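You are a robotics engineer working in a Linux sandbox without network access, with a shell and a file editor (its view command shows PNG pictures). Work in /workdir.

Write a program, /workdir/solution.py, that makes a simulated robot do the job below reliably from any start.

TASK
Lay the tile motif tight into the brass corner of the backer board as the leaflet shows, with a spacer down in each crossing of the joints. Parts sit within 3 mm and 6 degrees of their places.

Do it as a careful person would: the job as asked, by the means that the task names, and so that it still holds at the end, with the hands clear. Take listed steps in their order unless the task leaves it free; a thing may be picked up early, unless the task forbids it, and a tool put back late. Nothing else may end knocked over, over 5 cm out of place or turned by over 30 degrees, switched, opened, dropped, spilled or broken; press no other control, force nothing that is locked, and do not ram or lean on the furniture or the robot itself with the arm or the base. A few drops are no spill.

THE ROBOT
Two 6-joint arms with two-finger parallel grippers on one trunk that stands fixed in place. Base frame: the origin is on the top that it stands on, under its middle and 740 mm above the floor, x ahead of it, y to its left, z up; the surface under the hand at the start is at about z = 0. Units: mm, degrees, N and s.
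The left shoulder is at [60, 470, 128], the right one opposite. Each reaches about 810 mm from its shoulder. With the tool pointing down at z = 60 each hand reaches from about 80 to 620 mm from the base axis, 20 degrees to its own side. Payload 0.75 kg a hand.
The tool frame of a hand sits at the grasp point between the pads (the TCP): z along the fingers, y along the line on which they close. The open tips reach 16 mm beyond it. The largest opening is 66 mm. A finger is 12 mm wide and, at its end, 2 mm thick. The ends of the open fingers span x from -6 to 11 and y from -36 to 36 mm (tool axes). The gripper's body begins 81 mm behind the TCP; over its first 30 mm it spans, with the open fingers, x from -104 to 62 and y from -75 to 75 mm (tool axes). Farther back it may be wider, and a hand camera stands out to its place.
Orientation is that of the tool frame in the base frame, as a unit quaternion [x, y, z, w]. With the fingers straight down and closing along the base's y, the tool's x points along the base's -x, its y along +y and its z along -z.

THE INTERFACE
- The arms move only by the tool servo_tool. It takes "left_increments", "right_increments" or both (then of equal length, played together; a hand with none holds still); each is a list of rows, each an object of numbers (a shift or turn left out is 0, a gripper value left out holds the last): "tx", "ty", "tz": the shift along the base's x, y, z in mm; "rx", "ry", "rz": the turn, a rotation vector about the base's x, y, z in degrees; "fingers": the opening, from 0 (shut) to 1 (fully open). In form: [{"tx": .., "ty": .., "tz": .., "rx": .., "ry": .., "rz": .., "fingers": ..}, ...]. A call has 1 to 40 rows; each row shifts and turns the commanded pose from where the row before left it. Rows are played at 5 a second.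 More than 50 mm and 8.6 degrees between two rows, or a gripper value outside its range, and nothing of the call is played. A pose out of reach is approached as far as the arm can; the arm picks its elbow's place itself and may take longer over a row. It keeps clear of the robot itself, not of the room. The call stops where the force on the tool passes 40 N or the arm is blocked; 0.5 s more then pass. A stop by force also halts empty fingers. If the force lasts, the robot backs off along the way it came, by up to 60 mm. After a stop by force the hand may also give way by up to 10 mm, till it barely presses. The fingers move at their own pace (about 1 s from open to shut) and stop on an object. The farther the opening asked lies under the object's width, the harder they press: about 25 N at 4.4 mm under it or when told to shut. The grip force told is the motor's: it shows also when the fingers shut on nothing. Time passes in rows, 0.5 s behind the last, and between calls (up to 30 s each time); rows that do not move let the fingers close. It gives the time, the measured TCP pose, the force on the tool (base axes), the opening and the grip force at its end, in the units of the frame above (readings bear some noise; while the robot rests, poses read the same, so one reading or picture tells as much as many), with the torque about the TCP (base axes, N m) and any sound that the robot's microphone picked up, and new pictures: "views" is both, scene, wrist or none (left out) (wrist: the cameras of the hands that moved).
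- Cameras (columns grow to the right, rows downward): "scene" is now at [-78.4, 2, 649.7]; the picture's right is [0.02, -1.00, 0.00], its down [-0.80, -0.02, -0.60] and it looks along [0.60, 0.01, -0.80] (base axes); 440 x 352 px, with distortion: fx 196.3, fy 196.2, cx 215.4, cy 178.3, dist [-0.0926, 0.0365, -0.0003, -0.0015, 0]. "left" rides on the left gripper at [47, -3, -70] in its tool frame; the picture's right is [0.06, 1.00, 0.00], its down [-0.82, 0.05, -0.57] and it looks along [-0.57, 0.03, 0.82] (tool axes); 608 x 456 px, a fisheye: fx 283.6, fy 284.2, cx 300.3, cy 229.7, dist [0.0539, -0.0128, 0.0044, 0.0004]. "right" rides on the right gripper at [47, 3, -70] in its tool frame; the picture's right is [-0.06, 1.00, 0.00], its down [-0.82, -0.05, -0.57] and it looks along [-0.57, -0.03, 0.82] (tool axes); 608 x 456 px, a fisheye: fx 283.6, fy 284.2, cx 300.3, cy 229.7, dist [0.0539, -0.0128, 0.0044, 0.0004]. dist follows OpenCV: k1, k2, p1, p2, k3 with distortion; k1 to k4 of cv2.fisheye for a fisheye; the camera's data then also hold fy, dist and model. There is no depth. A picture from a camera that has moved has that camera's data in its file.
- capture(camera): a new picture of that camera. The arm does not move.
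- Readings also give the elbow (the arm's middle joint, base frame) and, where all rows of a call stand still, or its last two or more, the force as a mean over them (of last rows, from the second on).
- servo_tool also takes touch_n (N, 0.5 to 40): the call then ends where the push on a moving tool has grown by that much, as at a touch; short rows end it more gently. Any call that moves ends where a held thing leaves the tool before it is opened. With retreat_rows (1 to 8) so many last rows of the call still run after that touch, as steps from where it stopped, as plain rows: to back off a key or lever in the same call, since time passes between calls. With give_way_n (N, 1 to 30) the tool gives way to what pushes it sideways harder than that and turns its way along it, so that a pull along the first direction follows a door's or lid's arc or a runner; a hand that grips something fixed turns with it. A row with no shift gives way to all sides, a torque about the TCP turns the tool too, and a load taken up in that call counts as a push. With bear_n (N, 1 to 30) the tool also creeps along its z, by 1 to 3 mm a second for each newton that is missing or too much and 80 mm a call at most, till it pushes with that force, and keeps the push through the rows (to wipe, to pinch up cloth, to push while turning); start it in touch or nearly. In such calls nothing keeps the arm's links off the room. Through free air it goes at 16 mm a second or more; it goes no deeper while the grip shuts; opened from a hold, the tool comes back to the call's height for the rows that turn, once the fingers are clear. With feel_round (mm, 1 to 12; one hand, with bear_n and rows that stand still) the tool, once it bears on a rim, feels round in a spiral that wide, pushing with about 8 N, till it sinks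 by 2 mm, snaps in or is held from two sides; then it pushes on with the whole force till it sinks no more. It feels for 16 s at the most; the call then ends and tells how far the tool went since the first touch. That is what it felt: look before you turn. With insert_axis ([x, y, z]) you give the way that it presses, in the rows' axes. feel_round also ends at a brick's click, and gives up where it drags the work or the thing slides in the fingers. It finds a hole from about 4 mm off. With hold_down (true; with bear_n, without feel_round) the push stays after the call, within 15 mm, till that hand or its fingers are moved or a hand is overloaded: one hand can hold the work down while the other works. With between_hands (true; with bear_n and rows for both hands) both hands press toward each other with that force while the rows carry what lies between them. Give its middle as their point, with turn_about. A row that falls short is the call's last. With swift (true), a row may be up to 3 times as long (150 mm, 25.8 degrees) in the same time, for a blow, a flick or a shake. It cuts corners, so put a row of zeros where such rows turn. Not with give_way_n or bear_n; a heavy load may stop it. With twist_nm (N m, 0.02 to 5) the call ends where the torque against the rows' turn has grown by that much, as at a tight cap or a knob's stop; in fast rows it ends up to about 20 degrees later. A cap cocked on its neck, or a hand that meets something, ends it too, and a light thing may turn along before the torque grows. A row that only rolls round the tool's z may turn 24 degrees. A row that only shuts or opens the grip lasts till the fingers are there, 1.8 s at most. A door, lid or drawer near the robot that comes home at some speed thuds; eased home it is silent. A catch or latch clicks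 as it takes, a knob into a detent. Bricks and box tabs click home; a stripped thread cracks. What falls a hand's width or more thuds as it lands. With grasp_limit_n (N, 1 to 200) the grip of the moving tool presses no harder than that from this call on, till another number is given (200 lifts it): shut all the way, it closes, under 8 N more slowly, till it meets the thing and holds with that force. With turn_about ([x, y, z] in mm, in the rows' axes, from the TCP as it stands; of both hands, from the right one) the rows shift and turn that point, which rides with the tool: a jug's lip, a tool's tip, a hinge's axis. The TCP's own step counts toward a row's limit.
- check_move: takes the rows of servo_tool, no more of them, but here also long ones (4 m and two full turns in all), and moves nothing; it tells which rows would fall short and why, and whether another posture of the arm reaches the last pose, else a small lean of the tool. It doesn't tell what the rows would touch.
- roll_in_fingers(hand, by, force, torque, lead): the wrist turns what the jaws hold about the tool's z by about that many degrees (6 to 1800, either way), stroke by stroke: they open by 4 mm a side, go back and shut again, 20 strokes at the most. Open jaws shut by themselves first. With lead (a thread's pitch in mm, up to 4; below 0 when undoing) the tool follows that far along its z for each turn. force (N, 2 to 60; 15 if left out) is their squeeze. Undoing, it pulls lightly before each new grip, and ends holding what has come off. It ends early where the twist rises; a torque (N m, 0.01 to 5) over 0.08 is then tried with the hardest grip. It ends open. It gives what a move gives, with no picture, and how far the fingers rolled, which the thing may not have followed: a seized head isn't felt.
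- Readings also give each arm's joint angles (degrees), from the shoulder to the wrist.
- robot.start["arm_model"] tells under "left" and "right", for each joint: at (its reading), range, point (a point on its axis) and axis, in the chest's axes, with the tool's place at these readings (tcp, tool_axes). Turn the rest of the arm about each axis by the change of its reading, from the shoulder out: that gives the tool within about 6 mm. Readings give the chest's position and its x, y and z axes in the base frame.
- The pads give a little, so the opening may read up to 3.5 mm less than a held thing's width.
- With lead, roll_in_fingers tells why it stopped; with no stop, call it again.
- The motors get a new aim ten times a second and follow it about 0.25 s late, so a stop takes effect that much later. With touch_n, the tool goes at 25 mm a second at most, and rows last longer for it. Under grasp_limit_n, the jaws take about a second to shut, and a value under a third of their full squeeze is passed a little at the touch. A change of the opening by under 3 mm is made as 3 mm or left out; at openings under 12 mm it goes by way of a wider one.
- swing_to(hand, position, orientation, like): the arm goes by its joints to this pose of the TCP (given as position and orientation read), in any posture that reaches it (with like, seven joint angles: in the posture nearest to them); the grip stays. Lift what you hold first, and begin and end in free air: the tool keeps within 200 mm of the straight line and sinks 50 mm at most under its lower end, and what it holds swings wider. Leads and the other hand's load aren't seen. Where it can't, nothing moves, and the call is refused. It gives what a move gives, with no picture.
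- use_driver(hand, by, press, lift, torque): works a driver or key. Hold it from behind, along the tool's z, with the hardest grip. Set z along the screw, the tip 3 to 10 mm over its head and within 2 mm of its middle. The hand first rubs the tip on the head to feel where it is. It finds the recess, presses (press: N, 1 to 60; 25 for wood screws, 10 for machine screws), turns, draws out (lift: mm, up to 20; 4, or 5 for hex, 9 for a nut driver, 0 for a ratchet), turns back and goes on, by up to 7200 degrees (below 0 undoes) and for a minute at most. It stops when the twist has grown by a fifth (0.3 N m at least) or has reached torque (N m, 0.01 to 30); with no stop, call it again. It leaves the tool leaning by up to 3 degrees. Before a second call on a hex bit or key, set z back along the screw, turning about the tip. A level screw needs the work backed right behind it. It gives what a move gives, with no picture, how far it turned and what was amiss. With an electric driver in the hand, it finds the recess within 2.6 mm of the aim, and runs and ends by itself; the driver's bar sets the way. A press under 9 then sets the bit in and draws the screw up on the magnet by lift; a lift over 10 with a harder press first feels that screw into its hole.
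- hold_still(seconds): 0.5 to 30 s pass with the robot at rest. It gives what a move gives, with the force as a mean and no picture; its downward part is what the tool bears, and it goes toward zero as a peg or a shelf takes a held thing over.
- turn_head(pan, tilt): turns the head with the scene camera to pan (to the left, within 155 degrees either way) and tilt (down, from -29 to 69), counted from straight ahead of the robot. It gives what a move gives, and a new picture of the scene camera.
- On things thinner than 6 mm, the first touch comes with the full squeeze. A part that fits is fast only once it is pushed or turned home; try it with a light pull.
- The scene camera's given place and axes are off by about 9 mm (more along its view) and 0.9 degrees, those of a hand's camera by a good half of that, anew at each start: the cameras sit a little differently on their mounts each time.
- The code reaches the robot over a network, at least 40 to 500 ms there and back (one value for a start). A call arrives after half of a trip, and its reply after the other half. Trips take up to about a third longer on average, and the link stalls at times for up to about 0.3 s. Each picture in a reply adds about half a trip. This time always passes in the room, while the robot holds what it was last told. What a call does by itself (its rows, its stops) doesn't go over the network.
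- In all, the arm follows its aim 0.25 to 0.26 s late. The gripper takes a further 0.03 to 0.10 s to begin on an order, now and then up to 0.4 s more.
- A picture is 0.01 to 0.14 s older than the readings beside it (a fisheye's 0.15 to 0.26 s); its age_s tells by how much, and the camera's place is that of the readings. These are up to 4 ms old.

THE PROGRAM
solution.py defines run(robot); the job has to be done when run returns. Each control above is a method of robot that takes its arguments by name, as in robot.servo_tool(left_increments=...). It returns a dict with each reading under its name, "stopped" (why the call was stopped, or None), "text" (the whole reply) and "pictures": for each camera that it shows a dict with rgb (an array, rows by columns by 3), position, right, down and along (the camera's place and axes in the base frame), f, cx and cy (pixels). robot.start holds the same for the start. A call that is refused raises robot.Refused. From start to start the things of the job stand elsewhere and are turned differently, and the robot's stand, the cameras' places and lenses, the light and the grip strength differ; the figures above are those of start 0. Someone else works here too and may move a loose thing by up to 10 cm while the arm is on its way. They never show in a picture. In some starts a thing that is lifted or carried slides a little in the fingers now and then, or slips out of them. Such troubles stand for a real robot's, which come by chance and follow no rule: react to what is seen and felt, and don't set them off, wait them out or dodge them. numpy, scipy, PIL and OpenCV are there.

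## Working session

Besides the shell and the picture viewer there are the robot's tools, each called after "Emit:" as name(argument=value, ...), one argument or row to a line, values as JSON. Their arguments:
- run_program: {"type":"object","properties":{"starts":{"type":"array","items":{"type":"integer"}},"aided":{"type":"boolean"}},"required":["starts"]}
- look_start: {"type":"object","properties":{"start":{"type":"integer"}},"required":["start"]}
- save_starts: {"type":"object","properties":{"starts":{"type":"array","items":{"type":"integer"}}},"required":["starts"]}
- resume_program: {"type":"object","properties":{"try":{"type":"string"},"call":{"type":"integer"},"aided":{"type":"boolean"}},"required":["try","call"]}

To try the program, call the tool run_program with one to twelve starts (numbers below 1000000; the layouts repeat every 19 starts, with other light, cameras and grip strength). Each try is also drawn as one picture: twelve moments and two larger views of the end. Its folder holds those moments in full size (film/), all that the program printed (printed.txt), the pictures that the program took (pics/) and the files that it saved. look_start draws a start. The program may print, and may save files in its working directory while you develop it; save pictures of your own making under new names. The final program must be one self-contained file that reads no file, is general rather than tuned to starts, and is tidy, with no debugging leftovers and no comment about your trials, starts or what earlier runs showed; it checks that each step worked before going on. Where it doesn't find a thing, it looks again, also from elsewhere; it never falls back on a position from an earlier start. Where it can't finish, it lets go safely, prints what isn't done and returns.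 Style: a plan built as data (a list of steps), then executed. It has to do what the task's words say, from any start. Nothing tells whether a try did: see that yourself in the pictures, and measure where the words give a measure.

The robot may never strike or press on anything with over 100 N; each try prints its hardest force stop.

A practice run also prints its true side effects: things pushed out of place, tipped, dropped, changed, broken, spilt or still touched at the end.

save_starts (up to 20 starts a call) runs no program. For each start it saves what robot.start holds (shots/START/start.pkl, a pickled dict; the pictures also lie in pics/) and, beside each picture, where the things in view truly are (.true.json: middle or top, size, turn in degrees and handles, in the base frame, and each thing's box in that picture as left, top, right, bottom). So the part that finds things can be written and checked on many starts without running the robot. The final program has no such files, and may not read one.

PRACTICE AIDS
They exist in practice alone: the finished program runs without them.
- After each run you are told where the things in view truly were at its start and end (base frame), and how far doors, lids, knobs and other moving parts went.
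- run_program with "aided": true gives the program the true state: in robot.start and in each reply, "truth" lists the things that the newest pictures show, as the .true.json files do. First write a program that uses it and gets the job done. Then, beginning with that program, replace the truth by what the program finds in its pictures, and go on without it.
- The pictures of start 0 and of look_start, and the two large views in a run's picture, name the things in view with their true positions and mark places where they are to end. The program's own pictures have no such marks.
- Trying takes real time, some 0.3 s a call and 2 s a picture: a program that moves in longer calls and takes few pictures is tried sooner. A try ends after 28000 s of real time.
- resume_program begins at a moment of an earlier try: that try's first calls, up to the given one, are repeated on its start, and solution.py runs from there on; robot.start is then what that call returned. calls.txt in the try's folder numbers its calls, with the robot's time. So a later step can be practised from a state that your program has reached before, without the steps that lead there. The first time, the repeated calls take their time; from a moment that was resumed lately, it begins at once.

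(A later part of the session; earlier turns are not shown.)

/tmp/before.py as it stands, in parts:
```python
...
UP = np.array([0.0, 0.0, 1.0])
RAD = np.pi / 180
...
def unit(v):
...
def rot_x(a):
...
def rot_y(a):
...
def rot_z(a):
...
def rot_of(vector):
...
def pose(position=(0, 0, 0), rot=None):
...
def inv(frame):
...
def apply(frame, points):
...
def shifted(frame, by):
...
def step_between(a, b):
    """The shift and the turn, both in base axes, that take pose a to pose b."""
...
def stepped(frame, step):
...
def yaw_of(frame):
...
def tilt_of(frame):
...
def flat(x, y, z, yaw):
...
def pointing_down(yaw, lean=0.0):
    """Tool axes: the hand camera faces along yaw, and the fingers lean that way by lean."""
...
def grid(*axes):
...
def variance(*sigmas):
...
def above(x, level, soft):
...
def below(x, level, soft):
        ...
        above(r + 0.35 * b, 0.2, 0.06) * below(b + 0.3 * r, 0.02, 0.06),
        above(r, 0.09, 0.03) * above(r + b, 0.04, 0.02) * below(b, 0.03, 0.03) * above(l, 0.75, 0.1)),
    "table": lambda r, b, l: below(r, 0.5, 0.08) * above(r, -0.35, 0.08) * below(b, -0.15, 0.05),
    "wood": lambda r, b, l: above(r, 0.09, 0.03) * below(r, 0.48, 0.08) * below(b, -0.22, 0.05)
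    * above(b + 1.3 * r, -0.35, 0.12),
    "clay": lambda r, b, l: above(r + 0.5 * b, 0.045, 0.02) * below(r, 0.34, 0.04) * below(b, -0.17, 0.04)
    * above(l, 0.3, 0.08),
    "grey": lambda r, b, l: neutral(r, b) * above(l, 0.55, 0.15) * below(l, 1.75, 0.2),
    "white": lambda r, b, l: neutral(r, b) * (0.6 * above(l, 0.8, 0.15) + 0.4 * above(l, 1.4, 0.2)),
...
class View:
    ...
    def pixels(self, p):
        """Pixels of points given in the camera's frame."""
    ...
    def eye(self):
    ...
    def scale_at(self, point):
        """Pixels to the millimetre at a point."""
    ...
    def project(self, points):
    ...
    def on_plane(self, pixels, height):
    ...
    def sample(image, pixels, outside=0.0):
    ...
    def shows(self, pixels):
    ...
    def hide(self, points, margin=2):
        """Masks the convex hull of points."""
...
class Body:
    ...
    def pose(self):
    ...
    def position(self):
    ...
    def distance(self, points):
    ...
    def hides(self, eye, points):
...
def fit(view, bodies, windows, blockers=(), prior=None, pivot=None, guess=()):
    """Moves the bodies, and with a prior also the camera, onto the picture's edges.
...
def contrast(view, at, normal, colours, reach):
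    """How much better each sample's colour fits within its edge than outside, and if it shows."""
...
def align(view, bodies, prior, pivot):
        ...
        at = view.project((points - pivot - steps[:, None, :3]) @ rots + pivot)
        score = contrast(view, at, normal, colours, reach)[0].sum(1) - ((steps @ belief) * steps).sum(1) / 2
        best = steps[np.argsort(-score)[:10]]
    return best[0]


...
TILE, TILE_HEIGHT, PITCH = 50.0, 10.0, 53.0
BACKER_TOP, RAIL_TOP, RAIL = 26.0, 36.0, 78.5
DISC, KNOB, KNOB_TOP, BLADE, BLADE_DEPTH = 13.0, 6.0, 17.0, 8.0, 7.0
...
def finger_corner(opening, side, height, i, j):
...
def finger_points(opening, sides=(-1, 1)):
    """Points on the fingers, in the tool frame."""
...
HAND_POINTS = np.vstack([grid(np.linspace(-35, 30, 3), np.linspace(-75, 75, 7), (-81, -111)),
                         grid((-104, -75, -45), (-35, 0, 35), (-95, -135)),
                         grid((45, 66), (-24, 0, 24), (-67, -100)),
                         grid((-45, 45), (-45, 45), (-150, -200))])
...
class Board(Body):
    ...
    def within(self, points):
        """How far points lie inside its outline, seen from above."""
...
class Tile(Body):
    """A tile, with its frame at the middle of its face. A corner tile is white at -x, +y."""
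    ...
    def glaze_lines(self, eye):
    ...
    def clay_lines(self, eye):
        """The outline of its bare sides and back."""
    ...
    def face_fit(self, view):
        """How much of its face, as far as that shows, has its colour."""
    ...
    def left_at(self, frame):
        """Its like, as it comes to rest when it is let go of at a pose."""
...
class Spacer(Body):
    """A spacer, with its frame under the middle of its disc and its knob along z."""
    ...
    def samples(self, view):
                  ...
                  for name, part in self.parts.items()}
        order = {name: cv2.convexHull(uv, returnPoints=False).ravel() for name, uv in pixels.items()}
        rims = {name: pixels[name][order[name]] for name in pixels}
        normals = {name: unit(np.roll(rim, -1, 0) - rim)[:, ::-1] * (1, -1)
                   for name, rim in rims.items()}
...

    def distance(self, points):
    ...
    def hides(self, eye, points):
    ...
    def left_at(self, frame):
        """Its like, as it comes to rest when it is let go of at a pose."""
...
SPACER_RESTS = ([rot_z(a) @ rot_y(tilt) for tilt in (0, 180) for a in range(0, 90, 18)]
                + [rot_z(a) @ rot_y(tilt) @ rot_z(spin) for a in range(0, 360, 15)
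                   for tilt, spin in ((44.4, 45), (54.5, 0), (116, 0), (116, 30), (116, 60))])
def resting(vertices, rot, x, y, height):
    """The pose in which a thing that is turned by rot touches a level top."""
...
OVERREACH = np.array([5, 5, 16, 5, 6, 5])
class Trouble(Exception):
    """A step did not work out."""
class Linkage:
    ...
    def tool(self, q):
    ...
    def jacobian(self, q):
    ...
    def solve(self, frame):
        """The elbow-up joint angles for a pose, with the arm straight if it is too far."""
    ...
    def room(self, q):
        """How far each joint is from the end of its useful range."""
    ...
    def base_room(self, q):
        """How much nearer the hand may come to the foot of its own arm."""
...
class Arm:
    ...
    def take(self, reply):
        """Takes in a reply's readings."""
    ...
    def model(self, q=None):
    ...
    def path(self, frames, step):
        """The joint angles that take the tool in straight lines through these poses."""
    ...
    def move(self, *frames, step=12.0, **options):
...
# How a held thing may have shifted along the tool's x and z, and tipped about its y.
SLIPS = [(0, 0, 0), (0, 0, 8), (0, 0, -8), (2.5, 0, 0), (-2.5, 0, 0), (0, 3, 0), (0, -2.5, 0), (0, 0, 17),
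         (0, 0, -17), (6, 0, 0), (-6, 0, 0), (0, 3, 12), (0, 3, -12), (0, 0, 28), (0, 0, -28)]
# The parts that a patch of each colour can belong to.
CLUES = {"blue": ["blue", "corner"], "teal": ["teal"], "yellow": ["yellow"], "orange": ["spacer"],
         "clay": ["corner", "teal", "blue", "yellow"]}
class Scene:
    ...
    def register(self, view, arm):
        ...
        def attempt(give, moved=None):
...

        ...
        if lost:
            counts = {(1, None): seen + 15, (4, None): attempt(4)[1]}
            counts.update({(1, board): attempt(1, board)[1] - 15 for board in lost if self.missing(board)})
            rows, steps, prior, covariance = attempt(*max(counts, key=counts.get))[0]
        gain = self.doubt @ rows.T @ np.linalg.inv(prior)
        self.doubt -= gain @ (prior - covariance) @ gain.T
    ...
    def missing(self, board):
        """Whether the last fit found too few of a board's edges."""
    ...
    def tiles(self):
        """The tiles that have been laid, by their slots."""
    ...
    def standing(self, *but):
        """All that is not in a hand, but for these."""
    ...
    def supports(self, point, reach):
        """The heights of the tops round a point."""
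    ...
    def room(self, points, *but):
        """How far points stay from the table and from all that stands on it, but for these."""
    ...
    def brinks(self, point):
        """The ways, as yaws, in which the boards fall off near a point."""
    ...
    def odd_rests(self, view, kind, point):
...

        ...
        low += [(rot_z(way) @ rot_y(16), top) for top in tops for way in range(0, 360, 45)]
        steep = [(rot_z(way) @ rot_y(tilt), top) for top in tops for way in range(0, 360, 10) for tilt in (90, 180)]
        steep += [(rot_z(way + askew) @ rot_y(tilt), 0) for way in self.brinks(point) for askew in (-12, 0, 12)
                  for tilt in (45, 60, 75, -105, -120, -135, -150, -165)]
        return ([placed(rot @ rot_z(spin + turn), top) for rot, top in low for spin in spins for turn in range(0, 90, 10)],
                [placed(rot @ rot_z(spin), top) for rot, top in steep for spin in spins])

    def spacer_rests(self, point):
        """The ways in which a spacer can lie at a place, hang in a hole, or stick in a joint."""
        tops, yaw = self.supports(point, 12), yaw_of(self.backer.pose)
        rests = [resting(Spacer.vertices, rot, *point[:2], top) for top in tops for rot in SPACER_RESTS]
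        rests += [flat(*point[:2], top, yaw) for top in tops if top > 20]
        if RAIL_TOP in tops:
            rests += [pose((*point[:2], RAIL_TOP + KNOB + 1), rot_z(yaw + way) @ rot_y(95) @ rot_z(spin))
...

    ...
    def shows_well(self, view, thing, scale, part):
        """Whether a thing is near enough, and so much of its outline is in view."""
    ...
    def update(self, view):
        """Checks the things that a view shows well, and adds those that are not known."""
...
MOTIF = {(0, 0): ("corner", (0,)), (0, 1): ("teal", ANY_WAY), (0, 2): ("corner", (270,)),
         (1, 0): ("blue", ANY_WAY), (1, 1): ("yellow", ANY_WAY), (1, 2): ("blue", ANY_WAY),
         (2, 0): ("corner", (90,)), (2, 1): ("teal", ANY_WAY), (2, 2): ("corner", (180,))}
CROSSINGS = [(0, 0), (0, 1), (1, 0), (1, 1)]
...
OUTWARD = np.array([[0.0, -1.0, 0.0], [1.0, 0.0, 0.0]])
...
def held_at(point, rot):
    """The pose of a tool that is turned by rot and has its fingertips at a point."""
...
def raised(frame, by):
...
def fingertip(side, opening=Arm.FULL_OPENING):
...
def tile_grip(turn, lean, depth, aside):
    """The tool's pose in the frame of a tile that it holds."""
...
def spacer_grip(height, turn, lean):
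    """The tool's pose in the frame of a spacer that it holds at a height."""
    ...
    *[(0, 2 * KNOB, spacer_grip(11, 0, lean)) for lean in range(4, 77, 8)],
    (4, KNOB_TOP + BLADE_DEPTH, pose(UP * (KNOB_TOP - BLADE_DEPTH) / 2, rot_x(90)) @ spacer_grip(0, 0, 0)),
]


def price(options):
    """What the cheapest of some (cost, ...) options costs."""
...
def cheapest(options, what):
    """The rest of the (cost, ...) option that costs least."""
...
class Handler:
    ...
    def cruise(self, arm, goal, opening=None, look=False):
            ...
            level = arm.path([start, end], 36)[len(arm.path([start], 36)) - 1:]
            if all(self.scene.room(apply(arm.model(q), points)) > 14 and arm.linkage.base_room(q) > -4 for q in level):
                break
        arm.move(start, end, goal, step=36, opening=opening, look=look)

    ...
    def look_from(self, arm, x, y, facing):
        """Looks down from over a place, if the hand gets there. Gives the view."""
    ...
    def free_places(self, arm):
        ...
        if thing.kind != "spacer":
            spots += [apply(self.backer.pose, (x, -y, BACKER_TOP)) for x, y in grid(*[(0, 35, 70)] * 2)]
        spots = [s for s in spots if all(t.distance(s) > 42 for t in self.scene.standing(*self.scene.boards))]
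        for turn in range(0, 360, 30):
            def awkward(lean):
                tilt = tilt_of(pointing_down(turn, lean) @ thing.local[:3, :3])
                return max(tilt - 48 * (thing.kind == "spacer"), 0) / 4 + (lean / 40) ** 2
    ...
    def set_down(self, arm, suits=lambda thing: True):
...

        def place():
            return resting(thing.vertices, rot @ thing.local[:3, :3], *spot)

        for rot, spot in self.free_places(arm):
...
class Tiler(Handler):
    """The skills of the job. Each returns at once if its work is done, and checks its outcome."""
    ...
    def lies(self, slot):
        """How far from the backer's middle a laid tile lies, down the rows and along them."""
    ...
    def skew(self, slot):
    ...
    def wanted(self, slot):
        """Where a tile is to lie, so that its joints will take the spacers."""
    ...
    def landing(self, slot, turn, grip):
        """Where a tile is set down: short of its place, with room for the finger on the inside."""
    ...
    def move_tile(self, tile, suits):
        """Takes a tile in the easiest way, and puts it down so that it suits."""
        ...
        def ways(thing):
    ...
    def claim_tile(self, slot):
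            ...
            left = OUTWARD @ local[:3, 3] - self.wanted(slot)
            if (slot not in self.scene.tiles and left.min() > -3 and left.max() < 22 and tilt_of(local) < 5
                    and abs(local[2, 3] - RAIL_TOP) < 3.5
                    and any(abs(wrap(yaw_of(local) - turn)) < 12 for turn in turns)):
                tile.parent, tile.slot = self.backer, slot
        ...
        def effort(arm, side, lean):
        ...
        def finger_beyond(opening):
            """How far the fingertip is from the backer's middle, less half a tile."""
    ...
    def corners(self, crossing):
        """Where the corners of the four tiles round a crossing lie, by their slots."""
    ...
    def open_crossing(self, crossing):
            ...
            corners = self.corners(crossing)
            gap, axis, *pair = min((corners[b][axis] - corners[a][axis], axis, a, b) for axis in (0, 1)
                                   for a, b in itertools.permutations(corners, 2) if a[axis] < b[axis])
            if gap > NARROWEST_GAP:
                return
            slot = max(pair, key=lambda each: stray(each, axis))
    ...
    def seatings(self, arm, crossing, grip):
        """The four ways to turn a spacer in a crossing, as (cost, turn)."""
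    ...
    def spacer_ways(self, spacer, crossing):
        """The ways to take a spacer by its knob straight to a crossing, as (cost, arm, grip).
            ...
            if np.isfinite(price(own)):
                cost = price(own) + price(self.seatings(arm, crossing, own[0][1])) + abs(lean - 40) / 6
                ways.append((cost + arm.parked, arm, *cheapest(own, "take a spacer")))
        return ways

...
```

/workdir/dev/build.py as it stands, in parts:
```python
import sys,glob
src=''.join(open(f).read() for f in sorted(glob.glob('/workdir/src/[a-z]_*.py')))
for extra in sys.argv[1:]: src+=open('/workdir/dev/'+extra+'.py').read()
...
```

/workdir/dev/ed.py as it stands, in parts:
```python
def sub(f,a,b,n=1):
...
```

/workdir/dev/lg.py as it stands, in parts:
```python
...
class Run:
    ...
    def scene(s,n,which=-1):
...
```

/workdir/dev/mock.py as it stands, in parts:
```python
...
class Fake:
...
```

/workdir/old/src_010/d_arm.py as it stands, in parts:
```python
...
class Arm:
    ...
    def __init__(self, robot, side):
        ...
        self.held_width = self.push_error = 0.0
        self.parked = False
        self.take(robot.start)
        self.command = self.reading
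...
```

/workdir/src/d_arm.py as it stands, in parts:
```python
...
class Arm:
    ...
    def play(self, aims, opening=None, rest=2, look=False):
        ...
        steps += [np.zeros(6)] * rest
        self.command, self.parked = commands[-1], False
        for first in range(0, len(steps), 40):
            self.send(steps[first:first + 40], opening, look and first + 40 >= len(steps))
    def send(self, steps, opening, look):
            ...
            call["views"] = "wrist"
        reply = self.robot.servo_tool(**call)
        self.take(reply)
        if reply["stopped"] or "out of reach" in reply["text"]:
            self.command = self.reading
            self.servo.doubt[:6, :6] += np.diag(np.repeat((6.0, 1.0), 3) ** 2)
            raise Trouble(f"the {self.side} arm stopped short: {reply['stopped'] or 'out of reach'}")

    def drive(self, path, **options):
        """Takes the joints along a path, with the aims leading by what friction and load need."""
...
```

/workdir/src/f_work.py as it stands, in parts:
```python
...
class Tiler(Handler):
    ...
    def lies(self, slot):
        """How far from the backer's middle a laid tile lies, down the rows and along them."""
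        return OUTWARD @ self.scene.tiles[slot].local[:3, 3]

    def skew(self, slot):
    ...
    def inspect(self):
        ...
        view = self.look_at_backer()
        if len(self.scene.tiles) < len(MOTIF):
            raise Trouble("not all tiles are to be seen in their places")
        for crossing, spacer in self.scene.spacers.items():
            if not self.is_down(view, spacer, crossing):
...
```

```bash
cd /workdir && cp -r src old/src_017b && cat > /tmp/e3.py <<'E'
import glob
R={}
def r(f,a,text,b=None): R.setdefault(f,[]).append((a,b or a,text.strip('\n')))
r('b',23,'''
        above(r, 0.09, 0.03) * above(r + b, 0.04, 0.02) * below(b, 0.03, 0.03)
        * above(l, 0.75, 0.1)),''')
r('b',27,'''
    "clay": lambda r, b, l: above(r + 0.5 * b, 0.045, 0.02) * below(r, 0.34, 0.04)
    * below(b, -0.17, 0.04) * above(l, 0.3, 0.08),''',28)
r('b',309,'''
            by_joint = below(outer[rows].max(-1), 0.5 * pale, 10)
            suits = np.maximum(suits, above(pale, 95, 10) * by_joint)''')
r('b',413,'''
            at = view.project(points + shifts[:, None])
            gain, shown = contrast(view, at, normal, colours, reach)''')
r('b',430,'''
        score = contrast(view, at, normal, colours, reach)[0].sum(1)
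        score -= ((steps @ belief) * steps).sum(1) / 2''')
r('c',52,'''
                ends = [finger_corner(self.opening, side, *corner) for corner in (a, b)]
                lines.append((*ends, within, "dark", f"{name}{side}"))''',53)
r('c',101,'''
                piece = grid(*zip(low + i * along, high - (7 - i) * along))
                view.hide(apply(self.pose, piece), margin)''')
r('c',123,'''
        lines = self.glaze_lines(eye) if slope > 0.08 else []
        return lines + self.clay_lines(eye) if slope < (0.7 if self.steep else 0.2) else lines''')
r('c',140,'''
                inward = np.eye(3)[beside[1]] * (1 - 2 * beside[0])
                lines.append((*ends, inward, "clay", f"{face} {beside}"))''')
r('c',160,'''
        shown = view.shows(pixels)
        return view.sample(colour, pixels)[shown].sum() / (shown.sum() + 1e-6)''')
r('c',168,'''
            lowest = apply(frame, self.vertices)[:, 2].min()
            frame = flat(*frame[:2, 3], lowest + TILE_HEIGHT, yaw_of(frame))''')
r('c',196,'''
        order = {name: cv2.convexHull(uv, returnPoints=False).ravel()
                 for name, uv in pixels.items()}''')
r('c',241,'''
        lowest = apply(frame, self.vertices)[:, 2].min()
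        return Spacer(resting(self.vertices, rot, *frame[:2, 3], lowest))''')
r('c',265,'''
# A spacer stands on its cross or its knob, or lies on its rim and on its blades or its knob.''')
r('d',101,'''
        frame = shifted(command, -self.terms[:3]) @ pose(rot=rot_of(-self.terms[3:6]))
        return self.linkage.solve(frame)''')
r('d',217,'''
            why = reply["stopped"] or "out of reach"
            raise Trouble(f"the {self.side} arm stopped short: {why}")''')
r('d',221,'''
        least = np.minimum(self.linkage.room(self.q) - 2, -OVERREACH)
        if np.any(self.linkage.room(path[-1]) < least):''')
r('d',250,'''
            count = int(max(np.linalg.norm(b - a), np.abs(goal - last).max() * 2.5) / step) + 1''')
r('d',254,'''
                    rows = self.linkage.jacobian(q)[:3, :3]
                    miss = a + share * (b - a) - self.linkage.tool(q)[:3, 3]''')
r('d',271,'''
        miss = np.r_[self.miss(frame, point), step_between(self.pose, frame)[3:]]''')
r('d',279,'''
        spared[others] = np.linalg.lstsq((rows.T[others] * weights).T, miss * weights, None)[0]''')
r('e',21,'''
        covered = binary_fill_holes(~bare).astype(np.uint8)
        tall = cv2.morphologyEx(covered, cv2.MORPH_OPEN, np.ones((9, 15)))''')
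r('e',23,'''
        behind = np.isin(labels, labels[np.abs(points[..., 1]) < 250])
        tall = np.maximum.accumulate(behind & (tall > 0))''')
r('e',53,'''
SLIPS = [(0, 0, 0), (0, 0, 8), (0, 0, -8), (2.5, 0, 0), (-2.5, 0, 0), (0, 3, 0), (0, -2.5, 0),
         (0, 0, 17), (0, 0, -17), (6, 0, 0), (-6, 0, 0), (0, 3, 12), (0, 3, -12), (0, 0, 28),
         (0, 0, -28)]''',54)
r('e',123,'''
            hidden = self.rails.hides(view.eye, points)
            scores = grey @ np.where(hidden, -3, np.sign(self.backer.within(points)))''')
r('e',172,'''
            counts.update({(1, board): attempt(1, board)[1] - 15
                           for board in lost if self.missing(board)})''')
r('e',189,'''
        widest = int(min(5 * view.scale_at(tile.position), 14))
        fit(view, [knocked], (widest, 5, 3, 2), self.standing(tile))''')
r('e',191,'''
            tile.local, tile.seen = knocked.local, knocked.seen
            tile.doubt_after = knocked.doubt_after''')
r('e',207,'''
        unexplained = variance([0.6 * give] * 3, [0.22 * give] * 3, [1e-3] * 18)
        prior = rows @ self.doubt @ rows.T + unexplained''')
r('e',258,'''
        flat_height = max(self.supports(thing.position, 22)) + TILE_HEIGHT
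        return self.backer.within(thing.position) > 0 or (
            thing.kind != "spacer" and thing.position[2] > flat_height + 3)''',259)
r('e',275,'''
        """Fits a thing whose edges may lie up to reach away. spin is its play round its axis."""''')
r('e',300,'''
                credit = thing.match - slide / 100 - abs(turn) / 800
                found.append((credit, thing.match, thing.local))''')
r('e',312,'''
        frames = [spacer.local @ flat(0, 0, 0, spin) for spin in range(-most, most + 1, 3)]
        spacer.local = max(frames, key=rate)''')
r('e',328,'''
            rests += [(self.backer.pose[:3, :3] @ rot_z(way) @ rot_y(14), BACKER_TOP)
                      for way in (0, -45, -90)]''')
r('e',333,'''
        """How a dropped tile that shows at a point can also lie: on a loose thing, or steeply."""
        def placed(rot, top):
            height = top - (Tile.vertices @ rot[2]).min()
            return pose(view.on_plane(view.project(point), height)[0], rot)''',335)
r('e',340,'''
        steep = [(rot_z(way) @ rot_y(tilt), top)
                 for top in tops for way in range(0, 360, 10) for tilt in (90, 180)]
        steep += [(rot_z(way + askew) @ rot_y(tilt), 0)
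                  for way in self.brinks(point) for askew in (-12, 0, 12)
                  for tilt in (45, 60, 75, -105, -120, -135, -150, -165)]
        return ([placed(rot @ rot_z(spin + turn), top)
                 for rot, top in low for spin in spins for turn in range(0, 90, 10)],''',343)
r('e',349,'''
        rests = [resting(Spacer.vertices, rot, *point[:2], top)
                 for top in tops for rot in SPACER_RESTS]''')
r('e',352,'''
            stuck = (*point[:2], RAIL_TOP + KNOB + 1)
            rests += [pose(stuck, rot_z(yaw + way) @ rot_y(95) @ rot_z(spin))''')
r('e',357,'''
        """The tile that best explains a patch of colour, if any. A known one has a head start."""''')
r('e',385,'''
        """Takes a fitted tile to rest squarely if it nearly does. Tells how well it then fits."""''')
r('e',440,'''
            gone = tile.share < 0.5 and tile.face_fit(view) < 0.6
            if gone and self.shows_well(view, tile, 0.95, 0.6):''')
r('e',464,'''
                part = 0.4 if thing and tiles and thing.steep else 0.6
                if (thing and self.shows_well(view, thing, 0.65, part)''')
r('f',40,'''
    tips = rot_z(turn) @ (aside, 0, min(0.05 * abs(lean), 2.3) - depth)
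    return held_at(tips, pointing_down(turn, lean))''')
r('f',53,'''
    (4, KNOB_TOP + BLADE_DEPTH,
     pose(UP * (KNOB_TOP - BLADE_DEPTH) / 2, rot_x(90)) @ spacer_grip(0, 0, 0)),''')
r('f',105,'''
            if all(self.scene.room(apply(arm.model(q), points)) > 14
                   and arm.linkage.base_room(q) > -4 for q in level):''')
r('f',138,'''
        x, y = self.backer.position[:2]
        arm = arm or min(self.arms, key=lambda each: 80 * each.parked + each.linkage.sign * y)''')
r('f',140,'''
            view = self.look_from(arm, x - 20, y - aside * arm.linkage.sign, 0)''')
r('f',165,'''
        choices = itertools.product(self.arms, range(0, 360, 30), leans, (50, 90))
        for arm, facing, lean, back in choices:''')
r('f',216,'''
        if (np.linalg.norm(step_between(arm.pose, frame)[3:]) > 20
                or self.scene.room(apply(frame, HAND_POINTS)) < 2):''')
r('f',246,'''
            spots += [apply(self.backer.pose, (x, -y, BACKER_TOP))
                      for x, y in grid((0, 35, 70), (0, 35, 70))]
        others = self.scene.standing(*self.scene.boards)
        spots = [spot for spot in spots if all(other.distance(spot) > 42 for other in others)]''',247)
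r('f',253,'''
            leans = sorted(range(-42, 43, 3), key=awkward)[:9:4]
            for lean, spot in itertools.product(leans, spots):''')
r('f',268,'''
            cost = self.cost(arm, place() @ inv(thing.local), points)
            if np.isfinite(cost) and suits(thing.left_at(place())):''')
r('f',301,'''
                    drop = self.scene.room(apply(arm.pose, arm.points())) - 2
                    arm.move(raised(arm.pose, -drop), step=5)''')
r('f',337,'''
        middle = (self.wanted(slot) + gaps) @ OUTWARD + UP * RAIL_TOP
        return self.backer.pose @ pose(middle, rot_z(turn))''')
r('f',347,'''
                    grip, points = tile_grip(way, lean, depth, aside), finger_points(opening)
                    cost = self.cost(arm, tile.pose @ grip, points, tile, margin=0.5)''',348)
r('f',363,'''
                cost += self.cost(arm, frame, np.array([(0, 0, -60.0)]))
                ways.append((cost, arm, grip, opening, turn))''')
r('f',370,'''
        others = [other for other in MOTIF
                  if MOTIF[other][0] == kind and other not in self.scene.tiles and other != slot]''')
r('f',378,'''
            away = unit(UP - frame[2, 1] * frame[:3, 1]) if tile.steep else tile.pose[:3, 2]
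            return shifted(frame, height * away)''')
r('f',395,'''
        """Takes away tiles of other kinds that lie about a slot, and looks at what they hid."""''')
r('f',417,'''
            self.move_tile(tile, better)''')
r('f',431,'''
            if (slot not in self.scene.tiles and left.min() > -3 and left.max() < 22
                    and tilt_of(local) < 5 and abs(local[2, 3] - RAIL_TOP) < 3.5''',432)
r('f',446,'''
            yaw = np.arctan2(out[1], out[0]) / RAD - 90 * side
            rot = pointing_down(yaw, lean) @ rot_x(15 * side)''')
r('f',457,'''
        arm, side, lean = cheapest([(effort(*each), *each) for each in choices], "push a tile")''')
r('f',476,'''
            tip = apply(inv(self.backer.pose) @ arm.pose, fingertip(side, opening))
            return out @ tip - TILE / 2''')
r('f',488,'''
            rate = finger_beyond(1) - finger_beyond(0)
            opening = (goal + arm.push_error - finger_beyond(0)) / rate''')
r('f',522,'''
            beyond = (slot[0] + 1, slot[1]), (slot[0], slot[1] + 1)
            left[[other in self.scene.tiles for other in beyond]] = -1''')
r('f',561,'''
            gap, axis, *pair = min((corners[b][axis] - corners[a][axis], axis, a, b)
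                                   for axis in (0, 1) for a, b in itertools.permutations(corners, 2)
                                   if a[axis] < b[axis])''',562)
r('f',590,'''
                cost = price(own) + price(self.seatings(arm, crossing, own[0][1]))
                cost += abs(lean - 40) / 6''')
r('f',628,'''
        """Takes a spacer by its knob, righted if need be. Gives the hand and its seating."""''')
r('f',630,'''
            return (tilt_of(spacer.pose) > 90
                    or np.isfinite(price(self.spacer_ways(spacer, crossing))))''')
r('f',667,'''
        """Lets the held spacer down into a crossing. Where it catches, it is lifted and turned."""''')
r('f',689,'''
        """Counts a loose spacer as set if a view shows it down in a crossing. Tells if one is."""''')
r('f',720,'''
            off = np.linalg.norm(self.lies(slot) - PITCH * (np.array(slot) - 1))
            if off > 2.7 or self.skew(slot) > 5:''')
r('g',8,'''
    *[(f"lay the {kind} tile in row {row + 1}, column {col + 1}", Tiler.lay_tile, ((row, col),))
      for (row, col), (kind, _) in MOTIF.items()],
    *[(f"set spacer {i + 1}", Tiler.set_spacer, (crossing,))
      for i, crossing in enumerate(CROSSINGS)],''',10)
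for f,L in R.items():
    p=glob.glob('/workdir/src/%s_*.py'%f)[0];s=open(p).read().split('\n')
    for a,b,t in sorted(L,reverse=True): s[a-1:b]=t.split('\n')
    open(p,'w').write('\n'.join(s))
exec(open('/workdir/dev/ed.py').read())
sub('f','''        def place():
            return self.landing(slot, turn, grip)
''','''        def better(there):
            return tilt_of(there.pose) < 100 if there.steep else price(ways(there)) < 8

        def place():
            return self.landing(slot, turn, grip)
''')
E
python3 /tmp/e3.py && python3 dev/build.py && awk 'length>100 {print FNR": "$0}' solution.py; diff /tmp/before.py solution.py | grep -v '^---' | cut -c1-135 | head -330
```

```text
2439 lines
154c154,155
<         above(r, 0.09, 0.03) * above(r + b, 0.04, 0.02) * below(b, 0.03, 0.03) * above(l, 0.75, 0.1)),
>         above(r, 0.09, 0.03) * above(r + b, 0.04, 0.02) * below(b, 0.03, 0.03)
>         * above(l, 0.75, 0.1)),
158,159c159,160
<     "clay": lambda r, b, l: above(r + 0.5 * b, 0.045, 0.02) * below(r, 0.34, 0.04) * below(b, -0.17, 0.04)
<     * above(l, 0.3, 0.08),
>     "clay": lambda r, b, l: above(r + 0.5 * b, 0.045, 0.02) * below(r, 0.34, 0.04)
>     * below(b, -0.17, 0.04) * above(l, 0.3, 0.08),
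440c441,442
<             suits = np.maximum(suits, above(pale, 95, 10) * below(outer[rows].max(-1), 0.5 * pale, 10))
>             by_joint = below(outer[rows].max(-1), 0.5 * pale, 10)
>             suits = np.maximum(suits, above(pale, 95, 10) * by_joint)
544c546,547
<             gain, shown = contrast(view, view.project(points + shifts[:, None]), normal, colours, reach)
>             at = view.project(points + shifts[:, None])
>             gain, shown = contrast(view, at, normal, colours, reach)
561c564,565
<         score = contrast(view, at, normal, colours, reach)[0].sum(1) - ((steps @ belief) * steps).sum(1) / 2
>         score = contrast(view, at, normal, colours, reach)[0].sum(1)
>         score -= ((steps @ belief) * steps).sum(1) / 2
617,618c621,622
<                 lines.append((finger_corner(self.opening, side, *a),
<                               finger_corner(self.opening, side, *b), within, "dark", f"{name}{side}"))
>                 ends = [finger_corner(self.opening, side, *corner) for corner in (a, b)]
>                 lines.append((*ends, within, "dark", f"{name}{side}"))
666c670,671
<                 view.hide(apply(self.pose, grid(*zip(low + i * along, high - (7 - i) * along))), margin)
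>                 piece = grid(*zip(low + i * along, high - (7 - i) * along))
>                 view.hide(apply(self.pose, piece), margin)
688c693,694
<         return self.glaze_lines(eye) * int(slope > 0.08) + self.clay_lines(eye) * int(slope < (0.7 if self.steep else 0.2))
>         lines = self.glaze_lines(eye) if slope > 0.08 else []
>         return lines + self.clay_lines(eye) if slope < (0.7 if self.steep else 0.2) else lines
705c711,712
<                 lines.append((*ends, np.eye(3)[beside[1]] * (1 - 2 * beside[0]), "clay", f"{face} {beside}"))
>                 inward = np.eye(3)[beside[1]] * (1 - 2 * beside[0])
>                 lines.append((*ends, inward, "clay", f"{face} {beside}"))
725c732,733
<         return view.sample(colour, pixels)[view.shows(pixels)].sum() / (view.shows(pixels).sum() + 1e-6)
>         shown = view.shows(pixels)
>         return view.sample(colour, pixels)[shown].sum() / (shown.sum() + 1e-6)
733c741,742
<             frame = flat(*frame[:2, 3], apply(frame, self.vertices)[:, 2].min() + TILE_HEIGHT, yaw_of(frame))
>             lowest = apply(frame, self.vertices)[:, 2].min()
>             frame = flat(*frame[:2, 3], lowest + TILE_HEIGHT, yaw_of(frame))
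761c770,771
<         order = {name: cv2.convexHull(uv, returnPoints=False).ravel() for name, uv in pixels.items()}
>         order = {name: cv2.convexHull(uv, returnPoints=False).ravel()
>                  for name, uv in pixels.items()}
806c816,817
<         return Spacer(resting(self.vertices, rot, *frame[:2, 3], apply(frame, self.vertices)[:, 2].min()))
>         lowest = apply(frame, self.vertices)[:, 2].min()
>         return Spacer(resting(self.vertices, rot, *frame[:2, 3], lowest))
830c841
< # A spacer stands on its cross or its knob, or lies on its rim and one blade, two blades or its knob.
> # A spacer stands on its cross or its knob, or lies on its rim and on its blades or its knob.
941c952,953
<         return self.linkage.solve(shifted(command, -self.terms[:3]) @ pose(rot=rot_of(-self.terms[3:6])))
>         frame = shifted(command, -self.terms[:3]) @ pose(rot=rot_of(-self.terms[3:6]))
>         return self.linkage.solve(frame)
1057c1069,1070
<             raise Trouble(f"the {self.side} arm stopped short: {reply['stopped'] or 'out of reach'}")
>             why = reply["stopped"] or "out of reach"
>             raise Trouble(f"the {self.side} arm stopped short: {why}")
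1061c1074,1075
<         if np.any(self.linkage.room(path[-1]) < np.minimum(self.linkage.room(self.q) - 2, -OVERREACH)):
>         least = np.minimum(self.linkage.room(self.q) - 2, -OVERREACH)
>         if np.any(self.linkage.room(path[-1]) < least):
1090c1104
<             count = int(max(np.linalg.norm(b - a) / step, np.abs(goal - last).max() * 2.5 / step)) + 1
>             count = int(max(np.linalg.norm(b - a), np.abs(goal - last).max() * 2.5) / step) + 1
1094c1108,1109
<                     rows, miss = self.linkage.jacobian(q)[:3, :3], a + share * (b - a) - self.linkage.tool(q)[:3, 3]
>                     rows = self.linkage.jacobian(q)[:3, :3]
>                     miss = a + share * (b - a) - self.linkage.tool(q)[:3, 3]
1111c1126
<         miss = np.r_[apply(frame, point) - apply(self.pose, point), step_between(self.pose, frame)[3:]]
>         miss = np.r_[self.miss(frame, point), step_between(self.pose, frame)[3:]]
1119c1134
<         spared[others] = np.linalg.lstsq(rows[:, others] * weights[:, None], miss * weights, None)[0]
>         spared[others] = np.linalg.lstsq((rows.T[others] * weights).T, miss * weights, None)[0]
1170c1185,1186
<         tall = cv2.morphologyEx(binary_fill_holes(~bare).astype(np.uint8), cv2.MORPH_OPEN, np.ones((9, 15)))
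>         covered = binary_fill_holes(~bare).astype(np.uint8)
>         tall = cv2.morphologyEx(covered, cv2.MORPH_OPEN, np.ones((9, 15)))
1172c1188,1189
<         tall = np.maximum.accumulate(np.isin(labels, labels[np.abs(points[..., 1]) < 250]) & (tall > 0))
>         behind = np.isin(labels, labels[np.abs(points[..., 1]) < 250])
>         tall = np.maximum.accumulate(behind & (tall > 0))
1202,1203c1219,1221
< SLIPS = [(0, 0, 0), (0, 0, 8), (0, 0, -8), (2.5, 0, 0), (-2.5, 0, 0), (0, 3, 0), (0, -2.5, 0), (0, 0, 17),
<          (0, 0, -17), (6, 0, 0), (-6, 0, 0), (0, 3, 12), (0, 3, -12), (0, 0, 28), (0, 0, -28)]
> SLIPS = [(0, 0, 0), (0, 0, 8), (0, 0, -8), (2.5, 0, 0), (-2.5, 0, 0), (0, 3, 0), (0, -2.5, 0),
>          (0, 0, 17), (0, 0, -17), (6, 0, 0), (-6, 0, 0), (0, 3, 12), (0, 3, -12), (0, 0, 28),
>          (0, 0, -28)]
1272c1290,1291
<             scores = grey @ np.where(self.rails.hides(view.eye, points), -3, np.sign(self.backer.within(points)))
>             hidden = self.rails.hides(view.eye, points)
>             scores = grey @ np.where(hidden, -3, np.sign(self.backer.within(points)))
1321c1340,1341
<             counts.update({(1, board): attempt(1, board)[1] - 15 for board in lost if self.missing(board)})
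>             counts.update({(1, board): attempt(1, board)[1] - 15
>                            for board in lost if self.missing(board)})
1338c1358,1359
<         fit(view, [knocked], (int(min(5 * view.scale_at(tile.position), 14)), 5, 3, 2), self.standing(tile))
>         widest = int(min(5 * view.scale_at(tile.position), 14))
>         fit(view, [knocked], (widest, 5, 3, 2), self.standing(tile))
1340c1361,1362
<             tile.local, tile.doubt_after, tile.seen = knocked.local, knocked.doubt_after, knocked.seen
>             tile.local, tile.seen = knocked.local, knocked.seen
>             tile.doubt_after = knocked.doubt_after
1356c1378,1379
<         prior = rows @ self.doubt @ rows.T + variance([0.6 * give] * 3, [0.22 * give] * 3, [1e-3] * 18)
>         unexplained = variance([0.6 * give] * 3, [0.22 * give] * 3, [1e-3] * 18)
>         prior = rows @ self.doubt @ rows.T + unexplained
1406a1430
>         flat_height = max(self.supports(thing.position, 22)) + TILE_HEIGHT
1408c1432
<             thing.kind != "spacer" and thing.position[2] > max(self.supports(thing.position, 22)) + TILE_HEIGHT + 3)
>             thing.kind != "spacer" and thing.position[2] > flat_height + 3)
1424c1448
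<         """Fits a thing whose edges may lie up to reach away. spin is its play round its own axis."""
>         """Fits a thing whose edges may lie up to reach away. spin is its play round its axis."""
1449c1473,1474
<                 found.append((thing.match - slide / 100 - abs(turn) / 800, thing.match, thing.local))
>                 credit = thing.match - slide / 100 - abs(turn) / 800
>                 found.append((credit, thing.match, thing.local))
1461c1486,1487
<         spacer.local = max([spacer.local @ flat(0, 0, 0, spin) for spin in range(-most, most + 1, 3)], key=rate)
>         frames = [spacer.local @ flat(0, 0, 0, spin) for spin in range(-most, most + 1, 3)]
>         spacer.local = max(frames, key=rate)
1477c1503,1504
<             rests += [(self.backer.pose[:3, :3] @ rot_z(a) @ rot_y(14), BACKER_TOP) for a in (0, -45, -90)]
>             rests += [(self.backer.pose[:3, :3] @ rot_z(way) @ rot_y(14), BACKER_TOP)
>                       for way in (0, -45, -90)]
1482c1509
<         """How a dropped tile can also lie on the line of sight to a point: on a loose thing, or steeply."""
>         """How a dropped tile that shows at a point can also lie: on a loose thing, or steeply."""
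1484c1511,1512
<             return pose(view.on_plane(view.project(point), top - (Tile.vertices @ rot[2]).min())[0], rot)
>             height = top - (Tile.vertices @ rot[2]).min()
>             return pose(view.on_plane(view.project(point), height)[0], rot)
1489,1490c1517,1520
<         steep = [(rot_z(way) @ rot_y(tilt), top) for top in tops for way in range(0, 360, 10) for tilt in (90, 180)]
<         steep += [(rot_z(way + askew) @ rot_y(tilt), 0) for way in self.brinks(point) for askew in (-12, 0, 12)
>         steep = [(rot_z(way) @ rot_y(tilt), top)
>                  for top in tops for way in range(0, 360, 10) for tilt in (90, 180)]
>         steep += [(rot_z(way + askew) @ rot_y(tilt), 0)
>                   for way in self.brinks(point) for askew in (-12, 0, 12)
1492c1522,1523
<         return ([placed(rot @ rot_z(spin + turn), top) for rot, top in low for spin in spins for turn in range(0, 90, 10)],
>         return ([placed(rot @ rot_z(spin + turn), top)
>                  for rot, top in low for spin in spins for turn in range(0, 90, 10)],
1498c1529,1530
<         rests = [resting(Spacer.vertices, rot, *point[:2], top) for top in tops for rot in SPACER_RESTS]
>         rests = [resting(Spacer.vertices, rot, *point[:2], top)
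>                  for top in tops for rot in SPACER_RESTS]
1501c1533,1534
<             rests += [pose((*point[:2], RAIL_TOP + KNOB + 1), rot_z(yaw + way) @ rot_y(95) @ rot_z(spin))
>             stuck = (*point[:2], RAIL_TOP + KNOB + 1)
>             rests += [pose(stuck, rot_z(yaw + way) @ rot_y(95) @ rot_z(spin))
1506c1539
<         """The tile that best explains a patch of colour, if any does. A known one has a head start."""
>         """The tile that best explains a patch of colour, if any. A known one has a head start."""
1534c1567
<         """Takes a fitted tile to rest squarely if it nearly does. Tells how well the view bears it out."""
>         """Takes a fitted tile to rest squarely if it nearly does. Tells how well it then fits."""
1589c1622,1623
<             if tile.share < 0.5 and tile.face_fit(view) < 0.6 and self.shows_well(view, tile, 0.95, 0.6):
>             gone = tile.share < 0.5 and tile.face_fit(view) < 0.6
>             if gone and self.shows_well(view, tile, 0.95, 0.6):
1613c1647,1648
<                 if (thing and self.shows_well(view, thing, 0.65, 0.4 if tiles and thing.steep else 0.6)
>                 part = 0.4 if thing and tiles and thing.steep else 0.6
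>                 if (thing and self.shows_well(view, thing, 0.65, part)
1657c1692,1693
<     return held_at(rot_z(turn) @ (aside, 0, min(0.05 * abs(lean), 2.3) - depth), pointing_down(turn, lean))
>     tips = rot_z(turn) @ (aside, 0, min(0.05 * abs(lean), 2.3) - depth)
>     return held_at(tips, pointing_down(turn, lean))
1670c1706,1707
<     (4, KNOB_TOP + BLADE_DEPTH, pose(UP * (KNOB_TOP - BLADE_DEPTH) / 2, rot_x(90)) @ spacer_grip(0, 0, 0)),
>     (4, KNOB_TOP + BLADE_DEPTH,
>      pose(UP * (KNOB_TOP - BLADE_DEPTH) / 2, rot_x(90)) @ spacer_grip(0, 0, 0)),
1722c1759,1760
<             if all(self.scene.room(apply(arm.model(q), points)) > 14 and arm.linkage.base_room(q) > -4 for q in level):
>             if all(self.scene.room(apply(arm.model(q), points)) > 14
>                    and arm.linkage.base_room(q) > -4 for q in level):
1755c1793,1794
<         arm = arm or min(self.arms, key=lambda a: 80 * a.parked + a.linkage.sign * self.backer.position[1])
>         x, y = self.backer.position[:2]
>         arm = arm or min(self.arms, key=lambda each: 80 * each.parked + each.linkage.sign * y)
1757c1796
<             view = self.look_from(arm, *self.backer.position[:2] - (20, aside * arm.linkage.sign), 0)
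>             view = self.look_from(arm, x - 20, y - aside * arm.linkage.sign, 0)
1782c1821,1822
<         for arm, facing, lean, back in itertools.product(self.arms, range(0, 360, 30), leans, (50, 90)):
>         choices = itertools.product(self.arms, range(0, 360, 30), leans, (50, 90))
>         for arm, facing, lean, back in choices:
1833c1873,1874
<         if np.linalg.norm(step_between(arm.pose, frame)[3:]) > 20 or self.scene.room(apply(frame, HAND_POINTS)) < 2:
>         if (np.linalg.norm(step_between(arm.pose, frame)[3:]) > 20
>                 or self.scene.room(apply(frame, HAND_POINTS)) < 2):
1863,1864c1904,1907
<             spots += [apply(self.backer.pose, (x, -y, BACKER_TOP)) for x, y in grid(*[(0, 35, 70)] * 2)]
<         spots = [s for s in spots if all(t.distance(s) > 42 for t in self.scene.standing(*self.scene.boards))]
>             spots += [apply(self.backer.pose, (x, -y, BACKER_TOP))
>                       for x, y in grid((0, 35, 70), (0, 35, 70))]
>         others = self.scene.standing(*self.scene.boards)
>         spots = [spot for spot in spots if all(other.distance(spot) > 42 for other in others)]
1870c1913,1914
<             for lean, spot in itertools.product(sorted(range(-42, 43, 3), key=awkward)[:9:4], spots):
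>             leans = sorted(range(-42, 43, 3), key=awkward)[:9:4]
>             for lean, spot in itertools.product(leans, spots):
1885c1929,1930
<             if np.isfinite(self.cost(arm, place() @ inv(thing.local), points)) and suits(thing.left_at(place())):
>             cost = self.cost(arm, place() @ inv(thing.local), points)
>             if np.isfinite(cost) and suits(thing.left_at(place())):
1918c1963,1964
<                     arm.move(raised(arm.pose, 2 - self.scene.room(apply(arm.pose, arm.points()))), step=5)
>                     drop = self.scene.room(apply(arm.pose, arm.points())) - 2
>                     arm.move(raised(arm.pose, -drop), step=5)
1954c2000,2001
<         return self.backer.pose @ pose((self.wanted(slot) + gaps) @ OUTWARD + UP * RAIL_TOP, rot_z(turn))
>         middle = (self.wanted(slot) + gaps) @ OUTWARD + UP * RAIL_TOP
>         return self.backer.pose @ pose(middle, rot_z(turn))
1964,1965c2011,2012
<                     grip = tile_grip(way, lean, depth, aside)
<                     cost = self.cost(arm, tile.pose @ grip, finger_points(opening), tile, margin=0.5)
>                     grip, points = tile_grip(way, lean, depth, aside), finger_points(opening)
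>                     cost = self.cost(arm, tile.pose @ grip, points, tile, margin=0.5)
1980c2027,2028
<                 ways.append((cost + self.cost(arm, frame, np.array([(0, 0, -60.0)])), arm, grip, opening, turn))
>                 cost += self.cost(arm, frame, np.array([(0, 0, -60.0)]))
>                 ways.append((cost, arm, grip, opening, turn))
1987c2035,2036
<         others = [s for s in MOTIF if MOTIF[s][0] == kind and s not in self.scene.tiles and s != slot]
>         others = [other for other in MOTIF
>                   if MOTIF[other][0] == kind and other not in self.scene.tiles and other != slot]
1995c2044,2045
<             return shifted(frame, height * (unit(UP - frame[2, 1] * frame[:3, 1]) if tile.steep else tile.pose[:3, 2]))
>             away = unit(UP - frame[2, 1] * frame[:3, 1]) if tile.steep else tile.pose[:3, 2]
>             return shifted(frame, height * away)
2012c2062
<         """Takes away the tiles of other kinds that lie about a slot, and looks at what was under them."""
>         """Takes away tiles of other kinds that lie about a slot, and looks at what they hid."""
2024a2075,2077
>         def better(there):
>             return tilt_of(there.pose) < 100 if there.steep else price(ways(there)) < 8
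> 
2034c2087
<             self.move_tile(tile, lambda there: tilt_of(there.pose) < 100 if there.steep else price(ways(there)) < 8)
>             self.move_tile(tile, better)
2048,2049c2101,2102
<             if (slot not in self.scene.tiles and left.min() > -3 and left.max() < 22 and tilt_of(local) < 5
<                     and abs(local[2, 3] - RAIL_TOP) < 3.5
>             if (slot not in self.scene.tiles and left.min() > -3 and left.max() < 22
>                     and tilt_of(local) < 5 and abs(local[2, 3] - RAIL_TOP) < 3.5
2063c2116,2117
<             rot = pointing_down(np.arctan2(out[1], out[0]) / RAD - 90 * side, lean) @ rot_x(15 * side)
>             yaw = np.arctan2(out[1], out[0]) / RAD - 90 * side
>             rot = pointing_down(yaw, lean) @ rot_x(15 * side)
2074c2128
<         arm, side, lean = cheapest([(effort(*choice), *choice) for choice in choices], "push a tile")
>         arm, side, lean = cheapest([(effort(*each), *each) for each in choices], "push a tile")
2093c2147,2148
<             return out @ apply(inv(self.backer.pose) @ arm.pose, fingertip(side, opening)) - TILE / 2
>             tip = apply(inv(self.backer.pose) @ arm.pose, fingertip(side, opening))
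>             return out @ tip - TILE / 2
2105c2160,2161
<             opening = (goal + arm.push_error - finger_beyond(0)) / (finger_beyond(1) - finger_beyond(0))
>             rate = finger_beyond(1) - finger_beyond(0)
>             opening = (goal + arm.push_error - finger_beyond(0)) / rate
2139c2195,2196
<             left[[(slot[0] + 1, slot[1]) in self.scene.tiles, (slot[0], slot[1] + 1) in self.scene.tiles]] = -1
>             beyond = (slot[0] + 1, slot[1]), (slot[0], slot[1] + 1)
>             left[[other in self.scene.tiles for other in beyond]] = -1
2178,2179c2235,2237
<             gap, axis, *pair = min((corners[b][axis] - corners[a][axis], axis, a, b) for axis in (0, 1)
<                                    for a, b in itertools.permutations(corners, 2) if a[axis] < b[axis])
>             gap, axis, *pair = min((corners[b][axis] - corners[a][axis], axis, a, b)
>                                    for axis in (0, 1) for a, b in itertools.permutations(corners, 2)
>                                    if a[axis] < b[axis])
2207c2265,2266
<                 cost = price(own) + price(self.seatings(arm, crossing, own[0][1])) + abs(lean - 40) / 6
>                 cost = price(own) + price(self.seatings(arm, crossing, own[0][1]))
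>                 cost += abs(lean - 40) / 6
2245c2304
<         """Takes a spacer by its knob, after righting one if need be. Gives the hand and its seating."""
>         """Takes a spacer by its knob, righted if need be. Gives the hand and its seating."""
2247c2306,2307
<             return tilt_of(spacer.pose) > 90 or np.isfinite(price(self.spacer_ways(spacer, crossing)))
>             return (tilt_of(spacer.pose) > 90
>                     or np.isfinite(price(self.spacer_ways(spacer, crossing))))
2284c2344
<         """Lets the held spacer down into a crossing. Where it catches, it is lifted and turned a little."""
>         """Lets the held spacer down into a crossing. Where it catches, it is lifted and turned."""
2306c2366
<         """Counts a loose spacer as set if a view shows it down in a crossing. Tells whether one is."""
>         """Counts a loose spacer as set if a view shows it down in a crossing. Tells if one is."""
2337c2397,2398
<             if np.linalg.norm(self.lies(slot) - PITCH * (np.array(slot) - 1)) > 2.7 or self.skew(slot) > 5:
>             off = np.linalg.norm(self.lies(slot) - PITCH * (np.array(slot) - 1))
>             if off > 2.7 or self.skew(slot) > 5:
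2348,2350c2409,2412
<     *[(f"lay the {kind} tile in row {row + 1}, column {column + 1}", Tiler.lay_tile, ((row, column),))
<       for (row, column), (kind, _) in MOTIF.items()],
<     *[(f"set spacer {i + 1}", Tiler.set_spacer, (crossing,)) for i, crossing in enumerate(CROSSINGS)],
>     *[(f"lay the {kind} tile in row {row + 1}, column {col + 1}", Tiler.lay_tile, ((row, col),))
>       for (row, col), (kind, _) in MOTIF.items()],
>     *[(f"set spacer {i + 1}", Tiler.set_spacer, (crossing,))
>       for i, crossing in enumerate(CROSSINGS)],
```

```bash
cd /workdir && cat > /tmp/e4.py <<'E'
exec(open('/workdir/dev/ed.py').read())
sub('d','''        self.command, self.parked = commands[-1], False
''','''        self.parked = False
''')
sub('d','''        reply = self.robot.servo_tool(**call)
        self.take(reply)
''','''        try:
            reply = self.robot.servo_tool(**call)
        except self.robot.Refused as refusal:
            raise Trouble(f"a move of the {self.side} arm was refused: {refusal}") from refusal
        self.take(reply)
        for step in steps:
            self.command = stepped(self.command, step)
''')
sub('f','''        return OUTWARD @ self.scene.tiles[slot].local[:3, 3]
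''','''        if slot not in self.scene.tiles:
            raise Trouble("a tile has left its place")
        return OUTWARD @ self.scene.tiles[slot].local[:3, 3]
''')
sub('f','''        if len(self.scene.tiles) < len(MOTIF):
            raise Trouble("not all tiles are to be seen in their places")
''','')
E
python3 /tmp/e4.py && python3 dev/build.py && cat dev/harness.py | head -70; for n in 0 11; do timeout 250 python3 dev/mock.py $n 2>&1 | tail -3 & done; wait
```

```text
2444 lines


# ---- dev harness
import pickle, traceback, functools
LOG = []; STACK = []
def _strip(r):
    r = dict(r)
    if r.get("pictures"):
        r["pictures"] = {k: {a: b for a, b in p.items() if a != "rgb"} for k, p in r["pictures"].items()}
    return r
class Spy:
    def __init__(s, robot):
        s.robot = robot; s.start = robot.start; s.Refused = robot.Refused; s.n = 0
    def __getattr__(s, name):
        def call(**kw):
            r = getattr(s.robot, name)(**kw); s.n += 1
            LOG.append(dict(what="call", n=s.n, name=name, kw=kw, r=_strip(r), stack=list(STACK)))
            return r
        return call
def _state(sc):
    return dict(clutter=sc.clutter and (sc.clutter.depths, sc.clutter.places), slots={id(t): t.slot for t in sc.things}, boards=[b.pose for b in sc.boards], shares=[(b.seen, b.expected) for b in sc.fixtures],
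                things=[(id(t), t.kind, t.pose, "loose" if t.parent is None else "backer" if t.parent is sc.backer else t.parent.side, t.seen, t.expected, t.match) for t in sc.things],
                arms={a.side: dict(pose=a.pose, camera=a.camera, opening=a.opening, offsets=a.offsets.copy(), gain=a.gain, push_error=a.push_error, q=a.q, parked=a.parked, held_width=a.held_width) for a in sc.arms})
import io
class _P(pickle.Pickler):
    def persistent_id(s, o):
        if isinstance(o, type) and o.__name__ in ("Tiler", "Scene", "Arm", "Servo", "Linkage", "Clutter", "Board", "Rails", "Tile", "Spacer"): return o.__name__
        if o is SPY: return "robot"
        if isinstance(o, np.ndarray) and o.size > 5000: return "big%d" % o.ndim
def _freeze(sc):
    b = io.BytesIO(); _P(b, 4).dump(sc); return b.getvalue()
def _trace(cls, name, snap=False):
    f = getattr(cls, name)
    @functools.wraps(f)
    def g(self, *a, **k):
        STACK.append(name + "".join(" %s" % (x,) for x in a if isinstance(x, (tuple, int, np.integer))))
        if name == "look": LOG.append(dict(what="before", n=SPY.n + (a[0].picture is None), side=a[0].side, scene=_freeze(self)))
        try:
            return f(self, *a, **k)
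        except Exception as e:
            if not getattr(e, "logged", 0):
                if not isinstance(e, Trouble):
                    e = Trouble("BUG " + traceback.format_exc()[-500:])
                e.logged = 1; LOG.append(dict(what="trouble", n=SPY.n, text=str(e), stack=list(STACK)))
            raise e
        finally:
            if snap:
                LOG.append(dict(what=name, n=SPY.n, stack=list(STACK), side=a[0].side if name == "look" else None, state=_state(getattr(self, "scene", self))))
            STACK.pop()
    setattr(cls, name, g)
for _n in ("look", "locate", "update", "find_boards"): _trace(Scene, _n, True)
for _c in (Handler, Tiler):
  for _n in [n for n in vars(_c) if not n.startswith("_") and n not in ("cost", "wanted", "lies", "landing", "seat", "seatings", "check_hold", "skew", "bring", "corners", "spacers_by") and callable(vars(_c)[n]) and not isinstance(vars(_c)[n], staticmethod)]:
    _trace(_c, _n, _n in ("lay_tile", "set_spacer", "close_up", "is_down", "inspect"))
PLAN = [(a, getattr(Tiler, b.__name__, b), c) for a, b, c in PLAN]
_run = run
def run(robot):
    global SPY
    SPY = Spy(robot)
    try:
        _run(SPY)
    except Exception:
        print(traceback.format_exc()[-700:])
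    pickle.dump(dict(start=_strip(robot.start), log=LOG), open("log.pkl", "wb"))
0 sim 592 s, 304 calls, 190 pics, cpu 10 rc0 rt0 lc29 rb0 ly0 lb0 lc0 lt0 lc0 rs0 rs0 rs54 rs54
11 sim 619 s, 316 calls, 198 pics, cpu 14 lc18 lt0 rc0 lb0 ly18 rb0 lc0 rt0 lc0 rs0 rs0 rs0 rs116 rs54
```

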